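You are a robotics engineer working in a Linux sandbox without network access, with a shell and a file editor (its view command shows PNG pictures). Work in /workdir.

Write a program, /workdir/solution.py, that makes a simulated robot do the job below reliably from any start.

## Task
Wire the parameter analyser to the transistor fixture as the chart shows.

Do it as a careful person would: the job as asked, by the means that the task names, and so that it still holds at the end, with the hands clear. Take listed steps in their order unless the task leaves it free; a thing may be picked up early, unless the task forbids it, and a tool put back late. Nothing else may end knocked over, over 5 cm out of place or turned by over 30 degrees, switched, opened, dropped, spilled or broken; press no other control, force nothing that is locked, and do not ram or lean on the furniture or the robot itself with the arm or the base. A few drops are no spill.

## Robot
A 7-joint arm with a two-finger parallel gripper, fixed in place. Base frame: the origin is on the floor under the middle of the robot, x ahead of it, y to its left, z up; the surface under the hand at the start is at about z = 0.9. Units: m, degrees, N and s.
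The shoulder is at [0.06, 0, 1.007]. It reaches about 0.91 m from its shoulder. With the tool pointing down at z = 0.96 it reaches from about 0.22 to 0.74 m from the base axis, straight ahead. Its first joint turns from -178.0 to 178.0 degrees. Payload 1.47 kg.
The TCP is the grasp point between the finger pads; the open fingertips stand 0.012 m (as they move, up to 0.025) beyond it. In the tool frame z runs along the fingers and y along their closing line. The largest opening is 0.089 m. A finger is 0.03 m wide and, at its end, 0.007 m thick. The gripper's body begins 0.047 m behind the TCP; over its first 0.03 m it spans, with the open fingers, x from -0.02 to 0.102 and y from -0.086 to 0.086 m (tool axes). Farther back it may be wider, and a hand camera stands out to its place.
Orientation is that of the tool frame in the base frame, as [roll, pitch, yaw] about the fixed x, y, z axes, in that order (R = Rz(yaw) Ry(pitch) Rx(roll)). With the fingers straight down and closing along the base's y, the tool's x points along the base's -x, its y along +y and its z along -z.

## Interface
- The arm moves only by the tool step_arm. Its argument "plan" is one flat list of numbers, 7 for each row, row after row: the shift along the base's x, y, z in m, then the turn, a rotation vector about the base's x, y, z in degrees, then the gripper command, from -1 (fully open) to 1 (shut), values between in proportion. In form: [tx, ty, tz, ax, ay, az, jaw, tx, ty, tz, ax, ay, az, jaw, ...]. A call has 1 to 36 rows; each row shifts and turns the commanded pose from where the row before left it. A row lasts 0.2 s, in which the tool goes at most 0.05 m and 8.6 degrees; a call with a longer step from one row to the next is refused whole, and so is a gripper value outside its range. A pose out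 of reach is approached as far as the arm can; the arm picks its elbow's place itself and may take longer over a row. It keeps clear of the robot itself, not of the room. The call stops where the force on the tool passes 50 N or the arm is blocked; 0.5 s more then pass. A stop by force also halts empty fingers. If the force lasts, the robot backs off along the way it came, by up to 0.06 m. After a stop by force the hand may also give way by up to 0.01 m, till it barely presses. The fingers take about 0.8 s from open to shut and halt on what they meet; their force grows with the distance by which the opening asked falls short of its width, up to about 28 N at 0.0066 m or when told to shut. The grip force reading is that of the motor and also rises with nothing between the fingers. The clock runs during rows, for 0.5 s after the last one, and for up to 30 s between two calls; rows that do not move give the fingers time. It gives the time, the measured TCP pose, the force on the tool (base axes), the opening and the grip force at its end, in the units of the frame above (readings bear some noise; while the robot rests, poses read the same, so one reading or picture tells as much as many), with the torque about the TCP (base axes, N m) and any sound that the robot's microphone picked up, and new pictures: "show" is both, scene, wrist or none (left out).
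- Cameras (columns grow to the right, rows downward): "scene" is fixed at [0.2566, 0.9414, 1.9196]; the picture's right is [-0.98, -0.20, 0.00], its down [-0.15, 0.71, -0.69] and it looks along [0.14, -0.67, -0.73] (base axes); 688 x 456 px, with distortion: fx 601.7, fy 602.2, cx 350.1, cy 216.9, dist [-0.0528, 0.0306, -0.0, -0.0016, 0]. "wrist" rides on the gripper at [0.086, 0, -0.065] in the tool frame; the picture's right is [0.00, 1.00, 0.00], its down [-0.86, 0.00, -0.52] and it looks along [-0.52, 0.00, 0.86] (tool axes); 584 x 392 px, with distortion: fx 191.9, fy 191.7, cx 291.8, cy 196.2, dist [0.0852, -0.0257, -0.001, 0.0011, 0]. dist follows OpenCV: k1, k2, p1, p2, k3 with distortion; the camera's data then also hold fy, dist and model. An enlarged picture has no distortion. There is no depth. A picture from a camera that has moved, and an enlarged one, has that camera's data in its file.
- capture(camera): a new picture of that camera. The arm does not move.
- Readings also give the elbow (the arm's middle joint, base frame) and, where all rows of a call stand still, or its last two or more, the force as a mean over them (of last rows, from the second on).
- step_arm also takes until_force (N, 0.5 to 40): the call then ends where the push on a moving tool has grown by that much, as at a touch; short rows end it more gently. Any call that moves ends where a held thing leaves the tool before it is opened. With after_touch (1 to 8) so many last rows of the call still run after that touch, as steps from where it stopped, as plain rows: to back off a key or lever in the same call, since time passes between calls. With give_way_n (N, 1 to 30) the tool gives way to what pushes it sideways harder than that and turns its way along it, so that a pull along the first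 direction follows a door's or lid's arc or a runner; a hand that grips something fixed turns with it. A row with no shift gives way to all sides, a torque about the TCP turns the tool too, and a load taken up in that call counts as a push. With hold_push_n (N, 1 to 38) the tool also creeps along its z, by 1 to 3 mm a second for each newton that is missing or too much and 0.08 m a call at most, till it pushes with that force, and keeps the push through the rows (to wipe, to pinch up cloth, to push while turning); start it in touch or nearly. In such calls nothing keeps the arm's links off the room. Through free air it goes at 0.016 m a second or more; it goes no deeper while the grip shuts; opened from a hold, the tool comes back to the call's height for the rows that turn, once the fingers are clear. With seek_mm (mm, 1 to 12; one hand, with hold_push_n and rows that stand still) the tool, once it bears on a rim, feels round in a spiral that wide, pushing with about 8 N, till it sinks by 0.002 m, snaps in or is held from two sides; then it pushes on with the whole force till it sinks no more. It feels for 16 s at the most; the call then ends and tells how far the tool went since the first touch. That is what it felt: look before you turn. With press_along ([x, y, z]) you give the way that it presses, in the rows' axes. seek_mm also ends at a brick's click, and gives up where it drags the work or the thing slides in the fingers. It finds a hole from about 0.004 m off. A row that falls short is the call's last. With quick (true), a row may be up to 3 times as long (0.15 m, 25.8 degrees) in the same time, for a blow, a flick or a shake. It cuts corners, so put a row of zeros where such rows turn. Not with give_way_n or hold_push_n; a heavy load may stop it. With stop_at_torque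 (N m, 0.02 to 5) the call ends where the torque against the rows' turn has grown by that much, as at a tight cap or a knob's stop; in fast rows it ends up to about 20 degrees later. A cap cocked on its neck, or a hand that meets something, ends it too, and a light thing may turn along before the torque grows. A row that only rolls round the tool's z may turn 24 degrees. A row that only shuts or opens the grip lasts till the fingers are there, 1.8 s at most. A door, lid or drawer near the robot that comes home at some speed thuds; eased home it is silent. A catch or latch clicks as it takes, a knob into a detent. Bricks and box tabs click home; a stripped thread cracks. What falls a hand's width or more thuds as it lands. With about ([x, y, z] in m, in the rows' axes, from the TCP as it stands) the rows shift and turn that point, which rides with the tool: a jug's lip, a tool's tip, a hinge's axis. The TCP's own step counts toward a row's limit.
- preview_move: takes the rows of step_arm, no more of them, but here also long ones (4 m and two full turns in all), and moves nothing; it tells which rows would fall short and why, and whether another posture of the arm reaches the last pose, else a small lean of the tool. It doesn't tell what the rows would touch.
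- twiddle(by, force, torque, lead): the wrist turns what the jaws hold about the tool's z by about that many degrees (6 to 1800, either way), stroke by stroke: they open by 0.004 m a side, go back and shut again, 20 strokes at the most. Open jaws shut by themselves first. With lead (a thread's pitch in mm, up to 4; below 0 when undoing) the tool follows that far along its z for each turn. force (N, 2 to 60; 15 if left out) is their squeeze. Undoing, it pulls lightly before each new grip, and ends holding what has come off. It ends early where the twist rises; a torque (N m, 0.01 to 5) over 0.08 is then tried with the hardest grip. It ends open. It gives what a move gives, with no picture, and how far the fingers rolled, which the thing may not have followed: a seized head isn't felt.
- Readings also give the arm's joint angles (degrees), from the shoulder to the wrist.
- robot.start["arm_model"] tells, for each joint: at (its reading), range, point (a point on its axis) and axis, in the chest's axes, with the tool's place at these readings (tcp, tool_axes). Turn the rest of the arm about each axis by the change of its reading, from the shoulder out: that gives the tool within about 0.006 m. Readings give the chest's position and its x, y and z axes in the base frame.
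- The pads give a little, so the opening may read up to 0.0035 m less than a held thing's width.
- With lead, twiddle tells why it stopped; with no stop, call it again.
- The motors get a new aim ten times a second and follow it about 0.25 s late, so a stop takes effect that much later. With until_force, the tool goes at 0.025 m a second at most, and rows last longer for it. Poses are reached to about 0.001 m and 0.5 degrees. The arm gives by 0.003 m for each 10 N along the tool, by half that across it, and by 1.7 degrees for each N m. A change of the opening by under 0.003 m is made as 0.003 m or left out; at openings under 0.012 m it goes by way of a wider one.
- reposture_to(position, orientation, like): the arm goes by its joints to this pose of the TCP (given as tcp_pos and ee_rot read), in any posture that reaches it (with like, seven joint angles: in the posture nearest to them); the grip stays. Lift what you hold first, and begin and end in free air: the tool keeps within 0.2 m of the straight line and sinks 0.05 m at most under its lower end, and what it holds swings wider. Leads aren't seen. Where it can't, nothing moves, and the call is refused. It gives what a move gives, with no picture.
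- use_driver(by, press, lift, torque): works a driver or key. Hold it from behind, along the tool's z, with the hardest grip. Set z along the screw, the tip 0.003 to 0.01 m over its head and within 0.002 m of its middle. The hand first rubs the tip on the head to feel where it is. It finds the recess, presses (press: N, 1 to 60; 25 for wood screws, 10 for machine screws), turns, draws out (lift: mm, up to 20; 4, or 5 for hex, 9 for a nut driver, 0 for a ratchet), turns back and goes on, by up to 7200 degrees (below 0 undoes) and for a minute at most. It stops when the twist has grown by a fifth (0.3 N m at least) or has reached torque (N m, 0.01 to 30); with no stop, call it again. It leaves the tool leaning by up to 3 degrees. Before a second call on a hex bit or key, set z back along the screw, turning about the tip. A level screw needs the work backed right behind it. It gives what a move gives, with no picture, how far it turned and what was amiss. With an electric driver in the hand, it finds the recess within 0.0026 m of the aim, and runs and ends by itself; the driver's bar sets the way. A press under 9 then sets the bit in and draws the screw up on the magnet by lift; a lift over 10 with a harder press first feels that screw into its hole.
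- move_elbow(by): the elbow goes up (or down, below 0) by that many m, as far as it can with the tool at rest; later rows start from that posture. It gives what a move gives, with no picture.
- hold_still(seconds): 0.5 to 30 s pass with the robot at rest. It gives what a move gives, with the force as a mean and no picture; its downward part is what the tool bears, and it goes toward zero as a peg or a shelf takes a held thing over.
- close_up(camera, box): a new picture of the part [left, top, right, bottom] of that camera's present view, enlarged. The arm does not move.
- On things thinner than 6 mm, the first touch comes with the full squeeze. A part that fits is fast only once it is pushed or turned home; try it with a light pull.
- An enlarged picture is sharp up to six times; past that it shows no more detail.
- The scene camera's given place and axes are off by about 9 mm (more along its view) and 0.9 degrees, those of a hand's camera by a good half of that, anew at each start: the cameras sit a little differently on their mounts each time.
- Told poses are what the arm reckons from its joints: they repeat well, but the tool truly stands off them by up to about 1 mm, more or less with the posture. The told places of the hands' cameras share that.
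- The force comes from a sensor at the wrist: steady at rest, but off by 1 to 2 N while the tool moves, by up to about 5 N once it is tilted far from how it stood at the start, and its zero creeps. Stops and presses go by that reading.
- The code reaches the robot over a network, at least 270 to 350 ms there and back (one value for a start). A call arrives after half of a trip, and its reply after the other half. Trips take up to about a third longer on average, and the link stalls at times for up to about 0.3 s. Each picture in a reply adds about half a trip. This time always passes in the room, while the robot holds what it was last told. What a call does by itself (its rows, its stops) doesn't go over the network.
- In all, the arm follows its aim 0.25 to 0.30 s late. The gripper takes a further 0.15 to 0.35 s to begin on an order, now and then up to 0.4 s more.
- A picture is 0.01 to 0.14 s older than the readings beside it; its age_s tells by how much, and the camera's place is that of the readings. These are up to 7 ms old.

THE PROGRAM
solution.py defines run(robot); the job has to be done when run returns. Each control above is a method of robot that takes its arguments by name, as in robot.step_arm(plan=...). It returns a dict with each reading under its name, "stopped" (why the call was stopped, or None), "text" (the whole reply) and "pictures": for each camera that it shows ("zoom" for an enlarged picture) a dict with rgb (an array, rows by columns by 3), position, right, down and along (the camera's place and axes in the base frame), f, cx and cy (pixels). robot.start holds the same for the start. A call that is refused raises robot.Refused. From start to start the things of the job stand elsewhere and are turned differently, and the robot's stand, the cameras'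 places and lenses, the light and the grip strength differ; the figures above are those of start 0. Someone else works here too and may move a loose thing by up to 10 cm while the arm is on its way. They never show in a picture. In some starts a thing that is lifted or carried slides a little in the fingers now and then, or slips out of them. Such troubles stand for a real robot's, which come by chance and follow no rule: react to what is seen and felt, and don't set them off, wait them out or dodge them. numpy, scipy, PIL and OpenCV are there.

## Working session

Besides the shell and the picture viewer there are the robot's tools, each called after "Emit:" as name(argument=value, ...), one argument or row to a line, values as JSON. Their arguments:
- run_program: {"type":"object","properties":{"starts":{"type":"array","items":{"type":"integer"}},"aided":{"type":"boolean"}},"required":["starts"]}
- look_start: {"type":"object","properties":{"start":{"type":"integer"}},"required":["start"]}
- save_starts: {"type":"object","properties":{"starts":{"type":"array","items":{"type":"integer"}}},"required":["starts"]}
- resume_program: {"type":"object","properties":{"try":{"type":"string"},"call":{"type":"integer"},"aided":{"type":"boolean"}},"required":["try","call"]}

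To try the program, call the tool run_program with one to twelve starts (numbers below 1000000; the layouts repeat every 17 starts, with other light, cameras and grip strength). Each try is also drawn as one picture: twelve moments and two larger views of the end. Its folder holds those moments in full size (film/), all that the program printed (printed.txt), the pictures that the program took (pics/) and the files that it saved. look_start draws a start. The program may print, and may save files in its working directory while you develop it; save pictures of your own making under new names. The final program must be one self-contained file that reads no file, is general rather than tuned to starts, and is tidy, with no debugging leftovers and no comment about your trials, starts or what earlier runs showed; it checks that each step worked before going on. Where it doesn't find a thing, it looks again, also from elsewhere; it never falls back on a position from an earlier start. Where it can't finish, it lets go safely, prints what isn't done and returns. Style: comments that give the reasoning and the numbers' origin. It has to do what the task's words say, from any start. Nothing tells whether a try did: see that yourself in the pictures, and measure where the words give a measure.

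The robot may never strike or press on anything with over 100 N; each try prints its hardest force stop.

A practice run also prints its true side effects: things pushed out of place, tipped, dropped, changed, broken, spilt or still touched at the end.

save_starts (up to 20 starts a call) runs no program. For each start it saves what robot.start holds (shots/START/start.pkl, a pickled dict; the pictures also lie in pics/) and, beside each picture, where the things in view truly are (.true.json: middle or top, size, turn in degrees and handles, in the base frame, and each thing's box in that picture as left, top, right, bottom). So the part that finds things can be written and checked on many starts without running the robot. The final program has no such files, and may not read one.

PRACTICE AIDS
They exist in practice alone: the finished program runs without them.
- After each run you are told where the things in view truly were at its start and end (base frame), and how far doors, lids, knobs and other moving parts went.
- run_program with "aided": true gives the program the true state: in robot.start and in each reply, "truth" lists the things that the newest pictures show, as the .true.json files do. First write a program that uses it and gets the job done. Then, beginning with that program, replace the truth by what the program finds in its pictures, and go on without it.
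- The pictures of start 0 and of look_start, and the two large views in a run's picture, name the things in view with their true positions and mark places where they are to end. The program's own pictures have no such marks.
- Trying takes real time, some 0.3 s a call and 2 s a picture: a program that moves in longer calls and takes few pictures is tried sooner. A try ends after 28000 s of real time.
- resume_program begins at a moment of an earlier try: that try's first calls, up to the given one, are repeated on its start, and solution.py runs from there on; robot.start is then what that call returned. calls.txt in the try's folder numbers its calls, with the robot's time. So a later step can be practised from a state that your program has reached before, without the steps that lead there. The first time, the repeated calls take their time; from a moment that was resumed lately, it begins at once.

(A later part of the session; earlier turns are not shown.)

View /workdir/v/a.png

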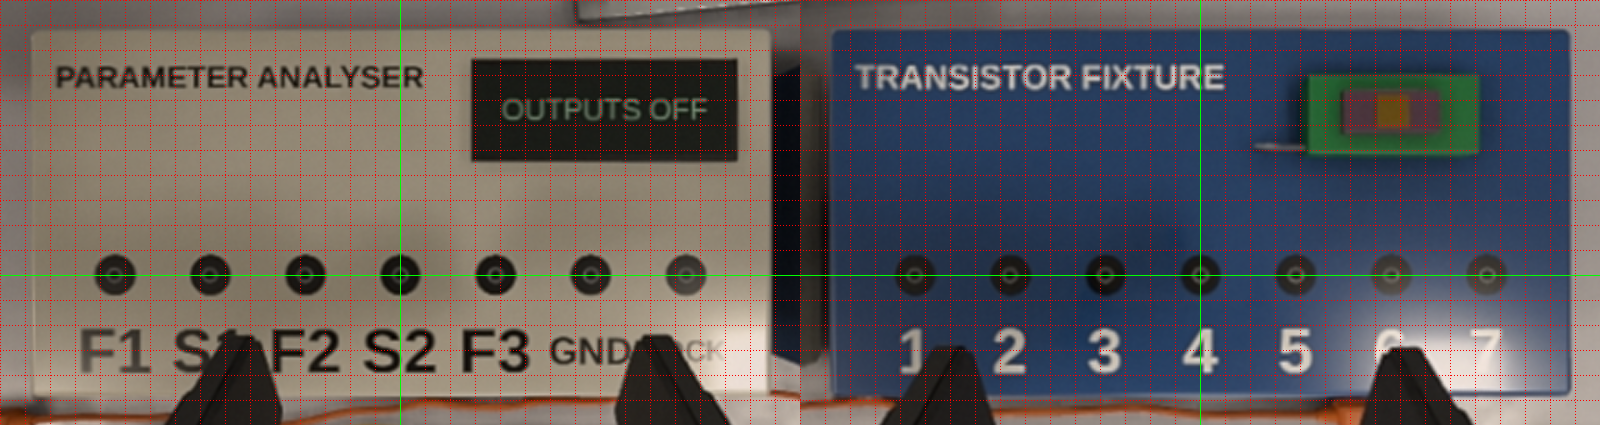

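```bash
cd /workdir; ls; cat lib.py
```

```text
ba1.py
exp1.py
exp2.py
exp3.py
exp4.py
exp5.py
lib.py
m1.py
m2.py
m3.py
mont.py
pics
runs
shots
solution.py
start0
v
import numpy as np, cv2, pickle
from scipy.spatial.transform import Rotation as Ro
def rot(r): return Ro.from_euler('xyz',r['ee_rot'],degrees=True).as_matrix()
def frame(z,x):
    z=np.array(z,float);z/=np.linalg.norm(z);x=np.array(x,float);x-=z*(x@z);x/=np.linalg.norm(x)
    return np.column_stack([x,np.cross(z,x),z])
def lean(az,tilt):
    "tool x horizontal part along az (deg), z leaning by tilt toward az"
    a=np.array([np.cos(np.radians(az)),np.sin(np.radians(az)),0]);t=np.radians(tilt);Z=np.array([0,0,1.])
    return frame(a*np.sin(t)-Z*np.cos(t),a*np.cos(t)+Z*np.sin(t))
MP=np.array([0.0861,0,-0.0655]); MR=frame([-0.5169,0,0.8561],[0,1,0])
def axes(pic): return np.column_stack([pic['right'],pic['down'],pic['along']])
def toolpose(pic):
    R=Ro.from_matrix(axes(pic)@MR.T).as_matrix(); return pic['position']-R@MP,R
def fix(pic,x):
    p=dict(pic);C=axes(p);p['position']=p['position']+C@x[:3];C=C@Ro.from_rotvec(x[3:6]).as_matrix()
    p['right'],p['down'],p['along']=C.T; return p
def J(w): return float(1-2*w/0.089)
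class Arm:
    def __init__(s,robot):
        s.robot=robot; s.r=robot.start; s.jaw=J(s.r['gripper_width']) if s.r['grip_force']<5 else 1; s.log=[]; s.sync()
        s.jaw=float(np.clip(s.jaw,-1,1))
    def sync(s): s.p=np.array(s.r['tcp_pos']); s.R=rot(s.r)
    def true(s):
        pic=s.snap(); p,R=toolpose(pic); print('   cmd-true',np.round((s.p-p)*1000,2),np.round(Ro.from_matrix(s.R@R.T).as_rotvec(degrees=True),2)); s.p,s.R=p,R; return pic
    def say(s,tag=''):
        r=s.r
        extra=[l for l in r['text'].split('\n') if l.split(':')[0] not in ('t','tcp_pos','ee_rot','wrist_force','moment','gripper_width','grip_force','joint angles','elbow','chest position','chest axes') and 'joints allow' not in l]
        print(tag,'t',r['t'],r['tcp_pos'],r['ee_rot'],'F',r['wrist_force'],'M',r['moment'],'w',r['gripper_width'],r['grip_force'],'q',r['joint angles'],r['stopped'],extra)
    def go(s,p=None,R=None,jaw=None,v=0.04,w=8,tag='',**kw):
        if jaw is not None: s.jaw=jaw
        d=np.zeros(3) if p is None else np.array(p)-s.p
        a=np.zeros(3) if R is None else Ro.from_matrix(R@s.R.T).as_rotvec(degrees=True)
        n=int(max(1,np.ceil(np.linalg.norm(d)/v),np.ceil(np.linalg.norm(a)/w)))
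        assert n<=36
        s.r=s.robot.step_arm(plan=[float(x) for x in list(d/n)+list(a/n)+[s.jaw]]*n,**kw); s.say(tag)
        s.p=s.p+d; s.R=Ro.from_rotvec(a,degrees=True).as_matrix()@s.R
        if s.r['stopped']: s.sync()
        return s.r
    def rep(s,p,R,like=None,tag=''):
        kw=dict(like=like) if like is not None else {}
        s.r=s.robot.reposture_to(position=[float(x) for x in p],orientation=[float(x) for x in Ro.from_matrix(R).as_euler('xyz',degrees=True)],**kw); s.say(tag); s.sync(); return s.r
    def keep(s,r,name=''):
        for c,pic in r['pictures'].items(): s.log.append(dict(name=name,cam=c,pic=pic,p=s.p,R=s.R,q=s.r['joint angles'],w=s.r['gripper_width']))
    def snap(s,cam='wrist',name=''):
        r=s.robot.capture(camera=cam); s.keep(r,name); return r['pictures'][cam]
    def zoom(s,box,cam='wrist',name=''):
        r=s.robot.close_up(camera=cam,box=[int(b) for b in box]); s.keep(r,name); return r['pictures']['zoom']
    def zoom_at(s,P,half,cam='scene',name=''):
        if not hasattr(s,'sc'): s.sc=s.snap('scene')
        pic=s.sc
        if cam=='wrist':
            pic=dict(f=191.9,cx=291.8,cy=196.2,dist=[0.0852,-0.0257,-0.001,0.0011,0],rgb=np.zeros((392,584)))
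            pic['position']=s.p+s.R@MP; pic['right'],pic['down'],pic['along']=(s.R@MR).T
        u,v=project(pic,np.array(P)[None])[0]; H,W=pic['rgb'].shape[:2]; hv=half*H/W
        u=np.clip(u,half,W-half);v=np.clip(v,hv,H-hv)
        return s.zoom([u-half,v-hv,u+half,v+hv],cam,name)
    def save(s): pickle.dump(s.log,open('log.pkl','wb'))
def project(pic,P):
    Q=(P-pic['position'])@np.column_stack([pic['right'],pic['down'],pic['along']])
    x=Q[...,0]/Q[...,2];y=Q[...,1]/Q[...,2]
    if 'dist' in pic:
        k1,k2,p1,p2,k3=pic['dist'];r2=x*x+y*y;f=1+k1*r2+k2*r2**2+k3*r2**3
        x,y=x*f+2*p1*x*y+p2*(r2+2*x*x),y*f+p1*(r2+2*y*y)+2*p2*x*y
    return np.stack([pic['f']*x+pic['cx'],pic.get('fy',pic['f'])*y+pic['cy']],-1)
```

```bash
cd /workdir; cat ba1.py; cat exp4.py; ls runs; ls shots/0 shots/0/pics
```

```text
from lib import *
from scipy.optimize import least_squares
from scipy import ndimage as ni
np.set_printoptions(precision=4,suppress=True,linewidth=200)
L=pickle.load(open('runs/003_start1/log.pkl','rb'))
W=[l for l in L if l['cam']=='wrist'][1:11]
def ortho(pic,x0,x1,y0,y1,z,res):
    xs=np.arange(x1,x0,-res);ys=np.arange(y1,y0,-res)
    X,Y=np.meshgrid(xs,ys,indexing='ij');P=np.dstack([X,Y,np.full_like(X,z)])
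    uv=project(pic,P).astype(np.float32)
    Q=(P-pic['position'])@np.column_stack([pic['right'],pic['down'],pic['along']])
    uv[np.hypot(Q[...,0],Q[...,1])>1.7*Q[...,2]]=-10
    return cv2.remap(pic['rgb'],uv[...,0],uv[...,1],cv2.INTER_CUBIC),P
S0=np.array([[0.6247,0.245-0.038*i,0.97] for i in range(7)]+[[0.6247,-0.095-0.038*i,0.955] for i in range(7)])
obs=[]
for k,l in enumerate(W):
    im,P=ortho(l['pic'],0.58,0.66,-0.39,0.32,0.95,0.00025)
    g=im.max(2).astype(np.float32)
    r=np.hypot(*np.mgrid[-50:51,-50:51]); T=np.clip(r-34.5,-2,2).astype(np.float32); M=((r>16)&(r<50)).astype(np.float32)
    c=cv2.matchTemplate(g,T,cv2.TM_CCOEFF_NORMED,mask=M); c=np.nan_to_num(c,posinf=0,neginf=0); c[np.abs(c)>1.001]=0
    pk=np.argwhere((c==ni.maximum_filter(c,41))&(c>0.8))
    out=[]
    for i,j in pk:
        if not(0<i<c.shape[0]-1 and 0<j<c.shape[1]-1): continue
        di=.5*(c[i-1,j]-c[i+1,j])/(c[i-1,j]-2*c[i,j]+c[i+1,j]);dj=.5*(c[i,j-1]-c[i,j+1])/(c[i,j-1]-2*c[i,j]+c[i,j+1])
        X=P[i+50,j+50]-[di*.00025,dj*.00025,0]
        out.append((X,c[i,j]))
    out.sort(key=lambda o:-o[0][1])
    print(k,[f"{o[0][1]:.3f}" for o in out])
    for X,s in out:
        i=np.argmin(np.linalg.norm(project(l['pic'],S0)-project(l['pic'],X),axis=1))
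        obs.append((k,i,project(l['pic'],X),np.linalg.norm(S0[i]-X)))
def pics(x,mode):
    out=[]
    for l in W:
        p=dict(l['pic']);C=np.column_stack([p['right'],p['down'],p['along']]);pos=p['position']
        if mode=='tcp':
            pos=l['p']+l['R']@[0.086,0,-0.065]; C=l['R']@frame([-0.518,0,0.8554],[0,1,0])
        p['position']=pos+C@x[:3];C=C@Ro.from_rotvec(x[3:6]).as_matrix()
        p['right'],p['down'],p['along']=C.T; out.append(p)
    return out
for mode in ('cam','tcp'):
    def res(x):
        ps=pics(x,mode);S=x[6:].reshape(-1,3)
        return np.concatenate([project(ps[k],S[i])-uv for k,i,uv,_ in obs])
    s=least_squares(res,np.r_[np.zeros(6),S0.ravel()],loss='soft_l1',f_scale=0.5)
    r=s.fun.reshape(-1,2);print(mode,s.x[:6],np.median(np.abs(r)))
    S=s.x[6:].reshape(-1,3);print(S,np.linalg.norm(np.diff(S,axis=0),axis=1))
    ks=np.array([o[0] for o in obs])
    for k in range(len(W)): print(k,r[ks==k].mean(0),r[ks==k].std(0))
def run(robot):
    A=Arm(robot)
    A.say=lambda tag='': print(tag,A.r['tcp_pos'],A.r['wrist_force'],A.r['gripper_width'],(A.r['stopped'] or '')[:10],A.r.get('heard',''))
    al=45
    Z=np.array([0,0,1.]); yaw=100; a=np.array([np.cos(np.radians(yaw)),np.sin(np.radians(yaw)),0]); C=np.array([0.541,0.245,0.9065])
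    A.rep([0.45,0,1.25],lean(0,30),like=[0,-20,0,80,0,80,0]); A.snap()
    R=lean(yaw-25,al)
    corner=np.array([-0.015,0,0.024])
    G=C+a*(-0.008)+Z*(0.001-0.0065)-R@corner
    A.go(G+Z*0.12,R,J(0.034)); A.true()
    A.go(G,R,until_force=5); A.go(jaw=1); A.snap()
    A.go(A.p+[-0.03,-0.03,0.03]); A.go([0.50,0.12,1.02],lean(75,20))
    for k in range(44):
        F=np.array(A.r['wrist_force']); T=np.linalg.norm(F)
        d=np.array([-0.3,0,0.6])*np.clip((12-T)/12,-1,1)*0.025+np.array([0,-0.012,0])
        A.go(A.p+d,tag=k)
        if k%5==4: A.zoom_at([0.6,-0.1,0.95],160)
        if A.p[2]>1.35 or A.r['gripper_width']<0.005: break
    A.snap('scene')
002_start0
003_start1
004_start1
005_start1
006_start1
007_start14
008_start10
009_start10
010_start12
011_start10
shots/0:
pics
start.pkl

shots/0/pics:
000_scene.json
000_scene.png
000_scene.true.json
000_wrist.json
000_wrist.png
000_wrist.true.json
```

```bash
cd /workdir; ls v; ls runs/010_start12 runs/010_start12/pics; cat exp5.py; cat shots/0/pics/000_scene.true.json | head -c 2500; python3 -c "
import pickle
s=pickle.load(open('shots/0/start.pkl','rb'))
print(s.keys()); print(s['arm_model']); print(s['text']); print({k:(v if k!='rgb' else v.shape) for k,v in s['pictures']['wrist'].items()})"
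```

```text
a.png
b.png
scenes0.png
scenes1.png
scenes2.png
wrists0.png
wrists1.png
wrists2.png
runs/010_start12:
calls.txt
film
film.png
log.pkl
pics
printed.txt
solution.py

runs/010_start12/pics:
000_scene.json
000_scene.png
000_wrist.json
000_wrist.png
005_wrist.json
005_wrist.png
006_scene.json
006_scene.png
007_zoom.json
007_zoom.png
009_wrist.json
009_wrist.png
010_zoom.json
010_zoom.png
013_wrist.json
013_wrist.png
014_zoom.json
014_zoom.png
def run(robot):
    A=Arm(robot)
    A.say=lambda tag='': None
    c=robot.start['pictures']['scene']['position']; P=np.array([0.45,0.15,1.1]); d=c-P; az=np.degrees(np.arctan2(d[1],d[0]))
    A.rep([0.45,0,1.25],lean(0,30),like=[0,-20,0,80,0,80,0])
    A.go(P,lean(az,0),J(0.013))
    for w in (0.013,0.035):
        A.go(jaw=J(w)); A.true(); A.zoom_at(A.p+[0,0,0.06],110,name='front')
    A.go(P,lean(az-90,0),J(0.013)); A.true(); A.zoom_at(A.p+[0,0,0.06],110,name='side')
    A.save()
{"time_s": 0.0, "things": [{"name": "red lead", "centre": [0.335, -0.083, 0.902], "corners": [[0.329, 0.224, 0.906], [0.34, -0.39, 0.906], [0.34, -0.39, 0.906], [0.329, 0.224, 0.906]], "top_z": 0.906, "box": [375, 118, 410, 299]}, {"name": "red plug", "centre": [0.328, 0.249, 0.906], "size": [0.013, 0.013, 0.054], "yaw": 1.0, "tilt": 90, "foot_top_z": [0.9, 0.913], "box": [370, 299, 379, 322]}, {"name": "red plug", "centre": [0.341, -0.415, 0.906], "size": [0.013, 0.013, 0.054], "yaw": -179.0, "tilt": 90, "foot_top_z": [0.9, 0.913], "box": [407, 107, 413, 119]}, {"name": "orange lead", "centre": [0.477, -0.117, 0.902], "corners": [[0.455, 0.189, 0.906], [0.496, -0.423, 0.906], [0.496, -0.423, 0.906], [0.455, 0.189, 0.906]], "top_z": 0.906, "box": [318, 103, 355, 276]}, {"name": "orange plug", "centre": [0.453, 0.214, 0.906], "size": [0.013, 0.013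, 0.054], "yaw": 4.0, "tilt": 90, "foot_top_z": [0.9, 0.913], "box": [313, 276, 322, 297]}, {"name": "orange plug", "centre": [0.498, -0.448, 0.906], "size": [0.013, 0.013, 0.054], "yaw": -176.0, "tilt": 90, "foot_top_z": [0.9, 0.913], "box": [354, 92, 359, 104]}, {"name": "blue lead", "centre": [0.288, -0.068, 0.902], "corners": [[0.29, 0.24, 0.906], [0.283, -0.374, 0.906], [0.283, -0.374, 0.906], [0.29, 0.24, 0.906]], "top_z": 0.906, "box": [393, 124, 429, 308]}, {"name": "blue plug", "centre": [0.29, 0.265, 0.906], "size": [0.013, 0.013, 0.054], "yaw": -1.0, "tilt": 90, "foot_top_z": [0.9, 0.913], "box": [387, 308, 396, 332]}, {"name": "blue plug", "centre": [0.283, -0.399, 0.906], "size": [0.013, 0.013, 0.054], "yaw": 179.0, "tilt": 90, "foot_top_z": [0.9, 0.913], "box": [427, 113, 433, 126]}, {"name": "green lead", "centre": [0.396, 0.073, 0.903], "corners": [[0.35, 0.367, 0.906], [0.42, -0.227, 0.906], [0.42, -0.227, 0.906], [0.35, 0.367, 0.906]], "top_z": 0.906, "box": [341, 152, 371, 359]}, {"name": "green plug", "centre": [0.355, 0.392, 0.906], "size": [0.013, 0.013, 0.054], "yaw": -11.0, "tilt": 90, "foot_top_z": [0.9, 0.913], "box": [341, 358, 353, 384]}, {"name": "green plug", "centre": [0.422, -0.252, 0.906], "size": [0.013, 0.013, 0.054], "yaw": -174.0, "tilt": 90, "foot_top_z": [0.9, 0.913], "box": [367, 138, 373, 152]}, {"name": "yellow lead", "centre": [0.56, 0.053, 0.903], "corners": [[0.545, -0.251, 0.907], [0.545, -0.251, 0.907], [0.581, 0.359, 0.906], [0.581, 0.359, 0.906]], "top_z": 0.907, "box": [235, 139, 325, 333]}, {"name": "yellow plug", "centre": [0.582, 0.384, 0.906], "size": [0.013, 0.dict_keys(['stopped', 'text', 't', 'tcp_pos', 'ee_rot', 'wrist_force', 'moment', 'gripper_width', 'grip_force', 'joint angles', 'elbow', 'chest position', 'chest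 axes', 'pictures', 'arm_model'])
{'at': [-31.43, -19.55, -11.93, 89.41, -4.21, 109.74, 135.93], 'range': [[-175.0, 175.0], [-116.0, 118.0], [-175.0, 175.0], [-3.0, 181.0], [-175.0, 175.0], [-95.0, 178.0], [-175.0, 175.0]], 'point': [[0.06, 0.0, 0.0], [0.06, 0.0, 0.0], [-0.0237, 0.0511, 0.2761], [0.012, 0.0166, 0.2933], [0.2208, -0.1938, 0.4815], [0.2208, -0.1938, 0.4815], [0.2753, -0.2466, 0.3844]], 'axis': [[0.0, 0.0, 1.0], [0.5214, 0.8533, 0.0], [-0.2855, 0.1745, 0.9424], [0.6764, 0.7332, 0.0692], [0.6759, -0.6554, 0.337], [0.6961, 0.718, 0.0001], [-0.0005, 0.0006, -1.0]], 'slides': [False, False, False, False, False, False, False], 'tcp': [0.2753, -0.2466, 0.2346], 'tool_axes': [[-1.0, 0.0008, 0.0005], [0.0008, 1.0, 0.0006], [-0.0005, 0.0006, -1.0]]}
t: 0.0
tcp_pos: [0.2755, -0.2467, 1.2416]
ee_rot: [-180.0, 0.0, -180.0]
wrist_force: [0.0, 0.0, 0.0]
moment: [0.0, 0.0, 0.0]
gripper_width: 0.0888
grip_force: 0.0
joint angles: [-31.4, -19.5, -11.9, 89.4, -4.2, 109.7, 135.9]
elbow: [0.0121, 0.017, 1.3]
chest position: [-0.0001, 0.0001, 1.007]
chest axes: [[1.0, 0.0004, 0.0], [-0.0004, 1.0, 0.0], [0.0, 0.0, 1.0]]
{'position': array([ 0.1885, -0.2464,  1.3072]), 'right': array([-1.e-03,  1.e+00,  8.e-04]), 'down': array([8.564e-01, 5.000e-04, 5.164e-01]), 'along': array([ 0.5164,  0.0012, -0.8564]), 'f': 191.9, 'cx': 291.8, 'cy': 196.2, 'fy': 191.7, 'dist': array([ 0.0852, -0.0257, -0.001 ,  0.0011,  0.    ]), 'model': 'radial', 'age_s': 0.02, 'rgb': (392, 584, 3)}
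```

View /workdir/start0/pics/000_scene.png

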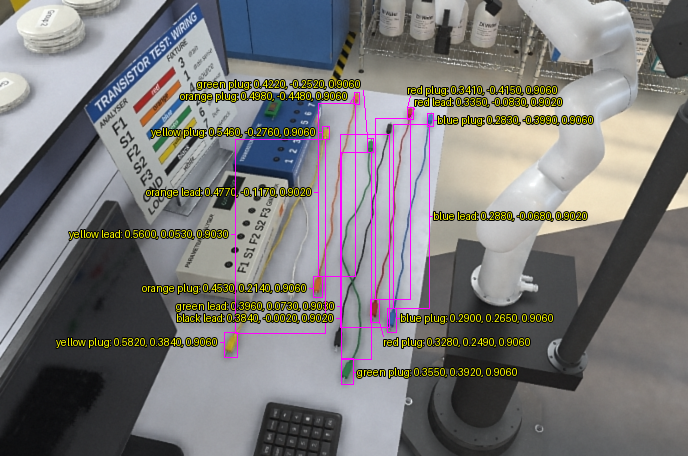

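```bash
cd /workdir; python3 -c "
import pickle,numpy as np
for i in range(17):
    s=pickle.load(open(f'shots/{i}/start.pkl','rb'))
    p=s['pictures']
    print(i,s['tcp_pos'],s['ee_rot'],s['chest position'],s['joint angles'],np.round(p['scene']['position'],2),p['wrist']['f'],p['wrist']['rgb'].shape,p['scene']['rgb'].shape)
"; ls runs/011_start10/pics runs/008_start10/pics runs/003_start1/pics| grep png; cat runs/010_start12/pics/007_zoom.json
```

```text
0 [0.2755, -0.2467, 1.2416] [-180.0, 0.0, -180.0] [-0.0001, 0.0001, 1.007] [-31.4, -19.5, -11.9, 89.4, -4.2, 109.7, 135.9] [0.26 0.94 1.92] 191.9 (392, 584, 3) (456, 688, 3)
1 [0.3768, 0.1055, 1.2358] [-179.9, 0.0, 180.0] [-0.0001, 0.0, 1.0069] [77.5, -26.6, -36.9, 89.4, -16.9, 111.6, -142.8] [ 0.12 -1.07  1.71] 191.9 (392, 584, 3) (456, 688, 3)
2 [0.3201, -0.004, 1.2696] [-179.9, 0.0, 180.0] [-0.0002, -0.0, 1.0071] [-84.5, -43.5, 32.0, 87.1, 27.7, 128.3, 138.0] [ 0.39 -0.58  1.75] 191.9 (392, 584, 3) (456, 688, 3)
3 [0.3909, 0.0278, 1.1724] [-180.0, 0.0, -179.8] [-0.0, -0.0001, 1.007] [-81.6, -49.7, 43.2, 103.2, 34.6, 113.2, 144.7] [0.39 0.77 1.54] 191.9 (392, 584, 3) (456, 688, 3)
4 [0.3036, 0.3497, 1.17] [-179.9, 0.0, -179.9] [0.0001, -0.0, 1.007] [54.7, -6.7, 0.4, 90.7, 0.0, 96.1, -125.0] [0.43 0.97 1.36] 191.9 (392, 584, 3) (456, 688, 3)
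5 [0.3505, 0.1746, 1.2469] [180.0, -0.1, -180.0] [0.0001, 0.0001, 1.0068] [70.1, -19.1, -27.1, 85.8, -9.2, 111.2, -139.1] [ 0.1  -0.68  1.7 ] 191.9 (392, 584, 3) (456, 688, 3)
6 [0.1405, 0.3653, 1.2353] [180.0, 0.1, 180.0] [0.0001, 0.0, 1.0071] [76.6, -11.1, 0.9, 83.5, 0.1, 107.6, -102.6] [-0.51  0.7   1.33] 191.9 (392, 584, 3) (456, 688, 3)
7 [0.3165, 0.0501, 1.2484] [-180.0, 0.0, -180.0] [-0.0001, -0.0001, 1.0069] [73.3, -38.9, -28.3, 94.5, -20.0, 119.4, -139.6] [0.23 0.98 1.31] 191.9 (392, 584, 3) (456, 688, 3)
8 [0.3617, -0.1504, 1.262] [-180.0, 0.0, 180.0] [-0.0001, 0.0, 1.0071] [-38.1, -15.0, 8.4, 81.8, 2.4, 113.0, 150.9] [-0.01  0.68  1.66] 191.9 (392, 584, 3) (456, 688, 3)
9 [0.4898, 0.0243, 1.1717] [180.0, 0.1, -180.0] [0.0001, 0.0, 1.007] [104.7, -39.0, -63.7, 86.9, -36.6, 108.7, -146.2] [0.04 0.83 1.25] 191.9 (392, 584, 3) (456, 688, 3)
10 [0.2795, -0.2913, 1.2057] [180.0, 0.0, -180.0] [0.0, -0.0001, 1.0072] [-52.3, -15.8, -0.5, 93.4, -0.2, 102.4, 127.2] [0.03 0.39 1.83] 191.9 (392, 584, 3) (456, 688, 3)
11 [0.314, -0.0631, 1.2758] [-180.0, 0.0, 180.0] [0.0, 0.0, 1.007] [-42.1, -27.4, 15.0, 87.6, 7.8, 118.8, 155.0] [-0.15  0.92  1.79] 191.9 (392, 584, 3) (456, 688, 3)
12 [0.3556, 0.1638, 1.2392] [180.0, -0.1, -180.0] [-0.0001, -0.0, 1.007] [72.8, -21.3, -29.7, 88.1, -11.0, 110.2, -138.9] [0.27 0.91 1.3 ] 191.9 (392, 584, 3) (456, 688, 3)
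13 [0.2504, -0.2007, 1.2518] [-180.0, 0.0, -179.9] [0.0, -0.0001, 1.007] [-36.6, -26.7, -5.7, 93.3, -2.8, 113.3, 137.2] [0.35 0.96 1.3 ] 191.9 (392, 584, 3) (456, 688, 3)
14 [0.2956, 0.2373, 1.2732] [-180.0, 0.0, 179.9] [-0.0001, -0.0, 1.0069] [44.0, -13.7, 0.8, 78.5, 0.2, 115.2, -135.0] [ 0.18 -0.67  2.14] 191.9 (392, 584, 3) (456, 688, 3)
15 [0.2429, -0.307, 1.2601] [179.9, -0.1, -180.0] [-0.0001, 0.0001, 1.007] [-48.3, -11.3, -8.6, 78.7, -1.8, 112.6, 122.6] [ 0.22 -0.92  1.99] 191.9 (392, 584, 3) (456, 688, 3)
16 [0.3707, 0.0807, 1.1729] [-180.0, 0.0, -180.0] [0.0002, -0.0, 1.0071] [84.5, -41.8, -39.0, 105.9, -26.0, 107.1, -134.8] [0.34 0.92 1.31] 191.9 (392, 584, 3) (456, 688, 3)
000_scene.png
000_wrist.png
004_wrist.png
006_wrist.png
009_wrist.png
010_zoom.png
012_wrist.png
013_zoom.png
016_wrist.png
017_zoom.png
020_wrist.png
021_zoom.png
023_wrist.png
024_zoom.png
027_wrist.png
028_zoom.png
030_wrist.png
031_zoom.png
034_wrist.png
035_zoom.png
039_wrist.png
040_zoom.png
042_wrist.png
043_zoom.png
045_wrist.png
046_zoom.png
049_wrist.png
050_zoom.png
052_scene.png
053_zoom.png
000_scene.png
000_wrist.png
002_wrist.png
005_wrist.png
009_wrist.png
014_scene.png
015_zoom.png
019_zoom.png
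023_zoom.png
026_zoom.png
030_zoom.png
034_zoom.png
035_scene.png
000_scene.png
000_wrist.png
002_wrist.png
005_wrist.png
009_wrist.png
014_scene.png
{"position": [0.2703, 0.9123, 1.3], "right": [-0.9866, -0.1632, 0.0], "down": [-0.058, 0.3508, -0.9347], "along": [0.1525, -0.9221, -0.3555], "f": 1542.4, "cx": 449.9, "cy": 519.9, "age_s": 0.043}
```

```bash
mkdir -p /workdir/src && cd /workdir && cat exp2.py | head -30; cat runs/003_start1/printed.txt | cut -c1-230 | head -24; cat runs/005_start1/printed.txt | cut -c1-200 | tail -32
```

```text
def run(robot):
    A=Arm(robot)
    al=50; ca,sa=np.cos(np.radians(al)),np.sin(np.radians(al))
    Z=np.array([0,0,1.]); a=np.array([0,1.,0]); C=np.array([0.334,0.245,0.9065])
    A.go([0.40,0.15,1.2],lean(180,0))
    A.rep([0.38,0.15,1.15],lean(90,30),like=[20,-20,0,80,0,100,-70])
    R=lean(90,al)
    corner=np.array([-0.015,0,0.024])
    G=C+a*(0.011-0.021)+Z*(0.0005-0.0065)-R@corner
    A.go(G+Z*0.08,R,J(0.03)); A.true(); A.zoom_at(C,60,'wrist')
    A.go(G+Z*0.015,R); A.true(); A.zoom_at(C,60,'wrist')
    A.go(G-Z*0.008,R,v=0.002,until_force=3,tag='touch'); print(A.p-G); A.true()
    A.go(A.p+Z*0.0015); A.true(); A.zoom_at(C,58)
    A.go(jaw=1); A.true(); A.zoom_at(C,58)
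    A.go(A.p+Z*0.1); A.true(); A.zoom_at(A.p+A.R@[0.005,0,0.02],60,'wrist');A.zoom_at(A.p,58)
    A.go([0.45,0.24,1.08],lean(90,al-90)); A.true();A.zoom_at(A.p+A.R@[0.005,0,0.02],60,'wrist');A.zoom_at(A.p,100)
    A.go([0.50,0.24,1.08],lean(180,al-90)); A.true();A.zoom_at(A.p+A.R@[0.005,0,0.02],60,'wrist');A.zoom_at(A.p,100)
    A.go([0.60,0.245,1.04]); A.true();A.zoom_at(A.p+A.R@[0.005,0,0.02],60,'wrist');A.zoom_at(A.p,100); A.snap('scene')
    A.save()
 t 1.3 [0.3998, -0.0001, 1.2498] [179.9, 0.0, -180.0] F [-0.3, 0.2, -0.1] M [-0.02, -0.04, 0.0] w 0.089 0.0 q [74.9, -29.3, -44.4, 83.8, -22.4, 116.2, -156.0] None []
 t 5.4 [0.4501, 0.0004, 1.2002] [179.7, -0.1, 0.0] F [0.0, 0.0, 0.2] M [0.01, 0.0, 0.0] w 0.089 0.1 q [0.9, -11.6, -0.6, 90.5, -0.4, 101.0, 0.3] None []
 t 8.3 [0.421, -0.0001, 1.2497] [-179.6, -29.7, 0.0] F [0.3, -0.3, 0.8] M [0.02, 0.11, 0.02] w 0.089 0.1 q [0.9, -38.4, -0.7, 114.5, -0.2, 74.2, 0.2] None []
 t 11.2 [0.6003, 0.1104, 1.0415] [-180.0, -31.2, 0.0] F [0.5, -0.5, 0.8] M [0.04, 0.12, 0.03] w 0.089 0.0 q [-0.8, -6.2, 13.5, 123.3, -9.7, 32.6, 19.8] None []
 t 13.4 [0.5797, 0.1093, 1.0383] [180.0, -45.2, -0.2] F [0.3, -0.9, 0.2] M [0.05, 0.07, 0.09] w 0.089 0.0 q [-6.6, -13.9, 17.5, 138.9, -24.3, 11.0, 34.3] None []
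 t 16.9 [0.5997, 0.1102, 1.0509] [-180.0, -25.0, 60.0] F [-0.3, 0.0, 0.2] M [-0.01, -0.02, -0.02] w 0.089 0.0 q [21.6, 2.7, -17.8, 106.0, 25.1, 59.4, -66.8] None []
 t 22.4 [0.5993, 0.1097, 1.0489] [-179.8, -24.8, -59.9] F [0.4, 0.0, 0.5] M [0.0, 0.06, -0.03] w 0.089 0.0 q [25.5, 9.4, -4.8, 96.0, -24.9, 71.9, 87.9] None []
 t 25.6 [0.6, -0.1993, 1.0401] [179.6, -31.1, 0.4] F [0.5, -0.2, 0.4] M [-0.01, 0.09, 0.0] w 0.089 0.0 q [10.3, -0.7, -33.3, 116.7, 18.9, 36.3, -35.9] None []
 t 27.9 [0.5798, -0.2003, 1.0405] [-179.8, -44.9, -0.5] F [0.4, -0.3, 0.3] M [-0.01, 0.1, 0.02] w 0.089 0.1 q [13.5, -9.4, -34.9, 130.5, 35.9, 18.3, -53.2] None []
 t 31.2 [0.5994, -0.2006, 1.0494] [-180.0, -25.0, 59.9] F [-0.1, -0.6, 0.5] M [0.04, 0.02, 0.01] w 0.089 0.0 q [3.7, 23.5, -44.5, 82.1, 41.0, 86.5, -103.7] None []
 t 36.0 [0.5997, -0.1997, 1.0506] [-179.7, -25.2, -60.0] F [0.3, -0.3, 0.3] M [0.03, 0.04, -0.01] w 0.089 0.2 q [40.2, 8.6, -58.2, 104.8, -12.0, 52.4, 49.2] None []
 t 39.3 [0.4992, 0.0003, 1.1498] [179.7, -29.7, 0.4] F [0.6, -0.4, 0.8] M [0.04, 0.13, 0.02] w 0.089 0.0 q [52.9, -39.6, -36.4, 123.8, -35.0, 62.9, 26.0] None []
 t 41.3 [0.4997, -0.0, 1.1494] [179.8, -29.5, 0.4] F [0.4, -0.6, 0.3] M [0.05, 0.08, 0.04] w 0.0397 0.0 q [52.9, -39.5, -36.5, 123.7, -34.9, 62.9, 26.0] None ['mean force: [0.35, -0.43, 0.37]']
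 t 43.6 [0.4997, -0.0, 1.1494] [179.8, -29.5, 0.4] F [0.3, -0.3, 0.4] M [0.01, 0.08, 0.01] w 0.025 0.0 q [52.9, -39.5, -36.5, 123.7, -34.9, 62.9, 26.0] None ['mean force: [0.33, -0.52, 0.36]']
 t 45.9 [0.4997, 0.0001, 1.1494] [179.8, -29.6, 0.4] F [0.5, -0.6, 0.4] M [0.05, 0.1, 0.04] w 0.0128 0.0 q [52.9, -39.5, -36.5, 123.7, -34.9, 62.9, 26.0] None ['mean force: [0.31, -0.52, 0.36]']
 t 48.3 [0.4997, 0.0001, 1.1494] [179.8, -29.6, 0.4] F [0.3, -0.5, 0.5] M [0.03, 0.08, 0.03] w 0.0 22.9 q [52.9, -39.5, -36.5, 123.7, -34.9, 62.9, 26.0] None ['mean force: [0.3, -0.52, 0.33]']
 t 51.2 [0.3298, -0.0002, 0.9994] [179.8, -0.3, -0.1] F [-0.2, 0.1, 0.3] M [-0.02, -0.03, 0.01] w 0.0 23.1 q [45.9, -52.5, -33.1, 145.6, -26.2, 82.6, 27.9] None []
 t 53.8 [0.2453, 0.0002, 0.95] [180.0, 0.0, -0.1] F [0.2, 0.0, 0.3] M [-0.01, 0.03, 0.0] w 0.0 22.5 q [37.9, -72.9, -27.0, 162.9, -25.8, 88.2, 30.4] None []
 t 56.8 [0.2452, 0.0004, 0.9241] [180.0, 0.1, -0.1] F [-0.3, 0.1, 0.7] M [0.01, 0.0, 0.0] w 0.0 22.8 q [36.1, -72.9, -29.3, 167.0, -28.1, 84.4, 29.8] stopped in row 11: the force on the tool changed by as much as was asked; the co
 t 58.0 [0.2451, 0.0003, 0.9643] [180.0, 0.0, -0.1] F [0.0, 0.2, 0.0] M [-0.03, 0.0, -0.01] w 0.0 22.7 q [37.6, -71.9, -25.2, 160.7, -23.9, 89.5, 29.6] None []
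   cmd-true [-0.27 -1.19  0.11] [ 0.05 -0.15 -0.05]
 t 34.5 [0.6018, 0.2444, 1.0211] [-179.5, 40.2, -179.8] F [0.4, -0.3, 0.3] M [0.0, 0.1, 0.03] w 0.0131 27.9 q [-49.1, 43.4, 97.4, 115.1, -85.1, 63.5, -101.9] None []
   cmd-true [ 0.01 -0.34  0.18] [0.39 0.12 0.1 ]
 t 35.9 [0.6021, 0.2441, 1.0212] [179.6, 39.9, 179.6] F [0.5, -0.2, 0.3] M [-0.01, 0.12, 0.01] w 0.0131 28.2 q [-49.4, 43.8, 97.5, 115.1, -84.9, 63.1, -101.9] None []
   cmd-true [-0.22 -0.29  0.09] [-0.28 -0.15  0.1 ]
depth -1.9 t 38.3 [0.6017, 0.2442, 1.0191] [-179.5, 40.2, -179.4] F [0.7, -0.1, 0.3] M [-0.02, 0.13, 0.0] w 0.0131 28.1 q [-49.3, 43.7, 97.3, 115.4, -85.3, 62.9, -102.2] None []
depth 0.1 t 39.4 [0.602, 0.2444, 1.0169] [-179.5, 40.2, -179.3] F [0.4, -0.2, 0.2] M [-0.01, 0.09, 0.02] w 0.0131 28.2 q [-49.2, 43.7, 97.0, 115.6, -85.5, 62.8, -102.0] None []
depth 2.1 t 40.4 [0.6027, 0.2443, 1.0154] [-179.5, 40.4, -179.4] F [2.2, -0.3, 1.9] M [0.03, 0.05, 0.05] w 0.0131 28.4 q [-49.2, 43.7, 96.8, 115.7, -85.9, 62.5, -101.6] None []
depth 4.1 t 41.8 [0.6024, 0.2436, 1.0141] [-179.6, 40.6, -179.3] F [2.9, 0.6, 2.5] M [0.06, -0.07, 0.07] w 0.0131 27.6 q [-49.4, 43.7, 96.7, 116.0, -86.3, 62.2, -101.4] None []
depth 6.1 t 42.9 [0.6026, 0.2439, 1.0117] [-179.8, 40.5, -179.5] F [2.1, -0.5, 3.3] M [0.05, -0.01, 0.06] w 0.0131 27.5 q [-49.2, 43.8, 96.4, 116.1, -86.4, 62.1, -101.1] None []
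depth 8.1 t 43.9 [0.6025, 0.244, 1.0102] [-179.9, 40.5, -179.7] F [3.1, -0.1, 3.9] M [-0.03, -0.1, -0.01] w 0.0131 28.2 q [-49.2, 43.8, 96.2, 116.3, -86.6, 61.9, -100.8] None []
depth 10.1 t 45.0 [0.6024, 0.2438, 1.0094] [-179.9, 40.6, -179.7] F [2.9, -0.7, 5.6] M [-0.03, -0.1, 0.01] w 0.0131 27.9 q [-49.2, 43.7, 96.1, 116.4, -86.8, 61.8, -100.6] None []
depth 12.1 t 46.4 [0.6025, 0.2438, 1.0089] [-179.9, 40.7, -179.8] F [2.4, -1.0, 6.9] M [-0.06, -0.15, -0.02] w 0.0131 28.2 q [-49.1, 43.7, 96.0, 116.5, -87.0, 61.7, -100.4] None []
depth 14.1 t 47.5 [0.6024, 0.2438, 1.0077] [179.9, 40.9, -179.8] F [2.7, -0.6, 8.9] M [-0.01, -0.23, 0.01] w 0.0131 28.0 q [-49.3, 43.7, 95.9, 116.8, -87.3, 61.3, -100.1] None []
depth 16.1 t 48.5 [0.6024, 0.244, 1.0064] [-179.8, 40.7, -179.7] F [0.6, -1.9, 8.8] M [-0.07, -0.15, -0.01] w 0.0131 28.0 q [-49.0, 43.7, 95.7, 116.6, -87.2, 61.4, -100.2] None []
depth 18.1 t 49.5 [0.6025, 0.2439, 1.0042] [-179.8, 40.8, -179.7] F [1.7, -2.3, 9.3] M [-0.1, -0.16, -0.02] w 0.0131 27.2 q [-48.9, 43.7, 95.4, 116.9, -87.5, 61.2, -99.8] None ['heard: snap']
 t 52.7 [0.6024, 0.2439, 1.0041] [-179.8, 40.9, -179.7] F [0.2, -0.2, 0.5] M [-0.02, 0.08, 0.01] w 0.0259 0.0 q [-49.0, 43.5, 95.4, 116.9, -87.5, 61.1, -99.7] None ['mean force: [0.54, -0.28, 0.79]']
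 t 54.4 [0.5692, 0.244, 1.0378] [-179.9, 40.1, -179.7] F [0.6, -0.1, 0.8] M [-0.02, 0.13, 0.01] w 0.0259 0.0 q [-55.6, 41.9, 105.1, 119.6, -81.6, 64.4, -101.4] None []
```

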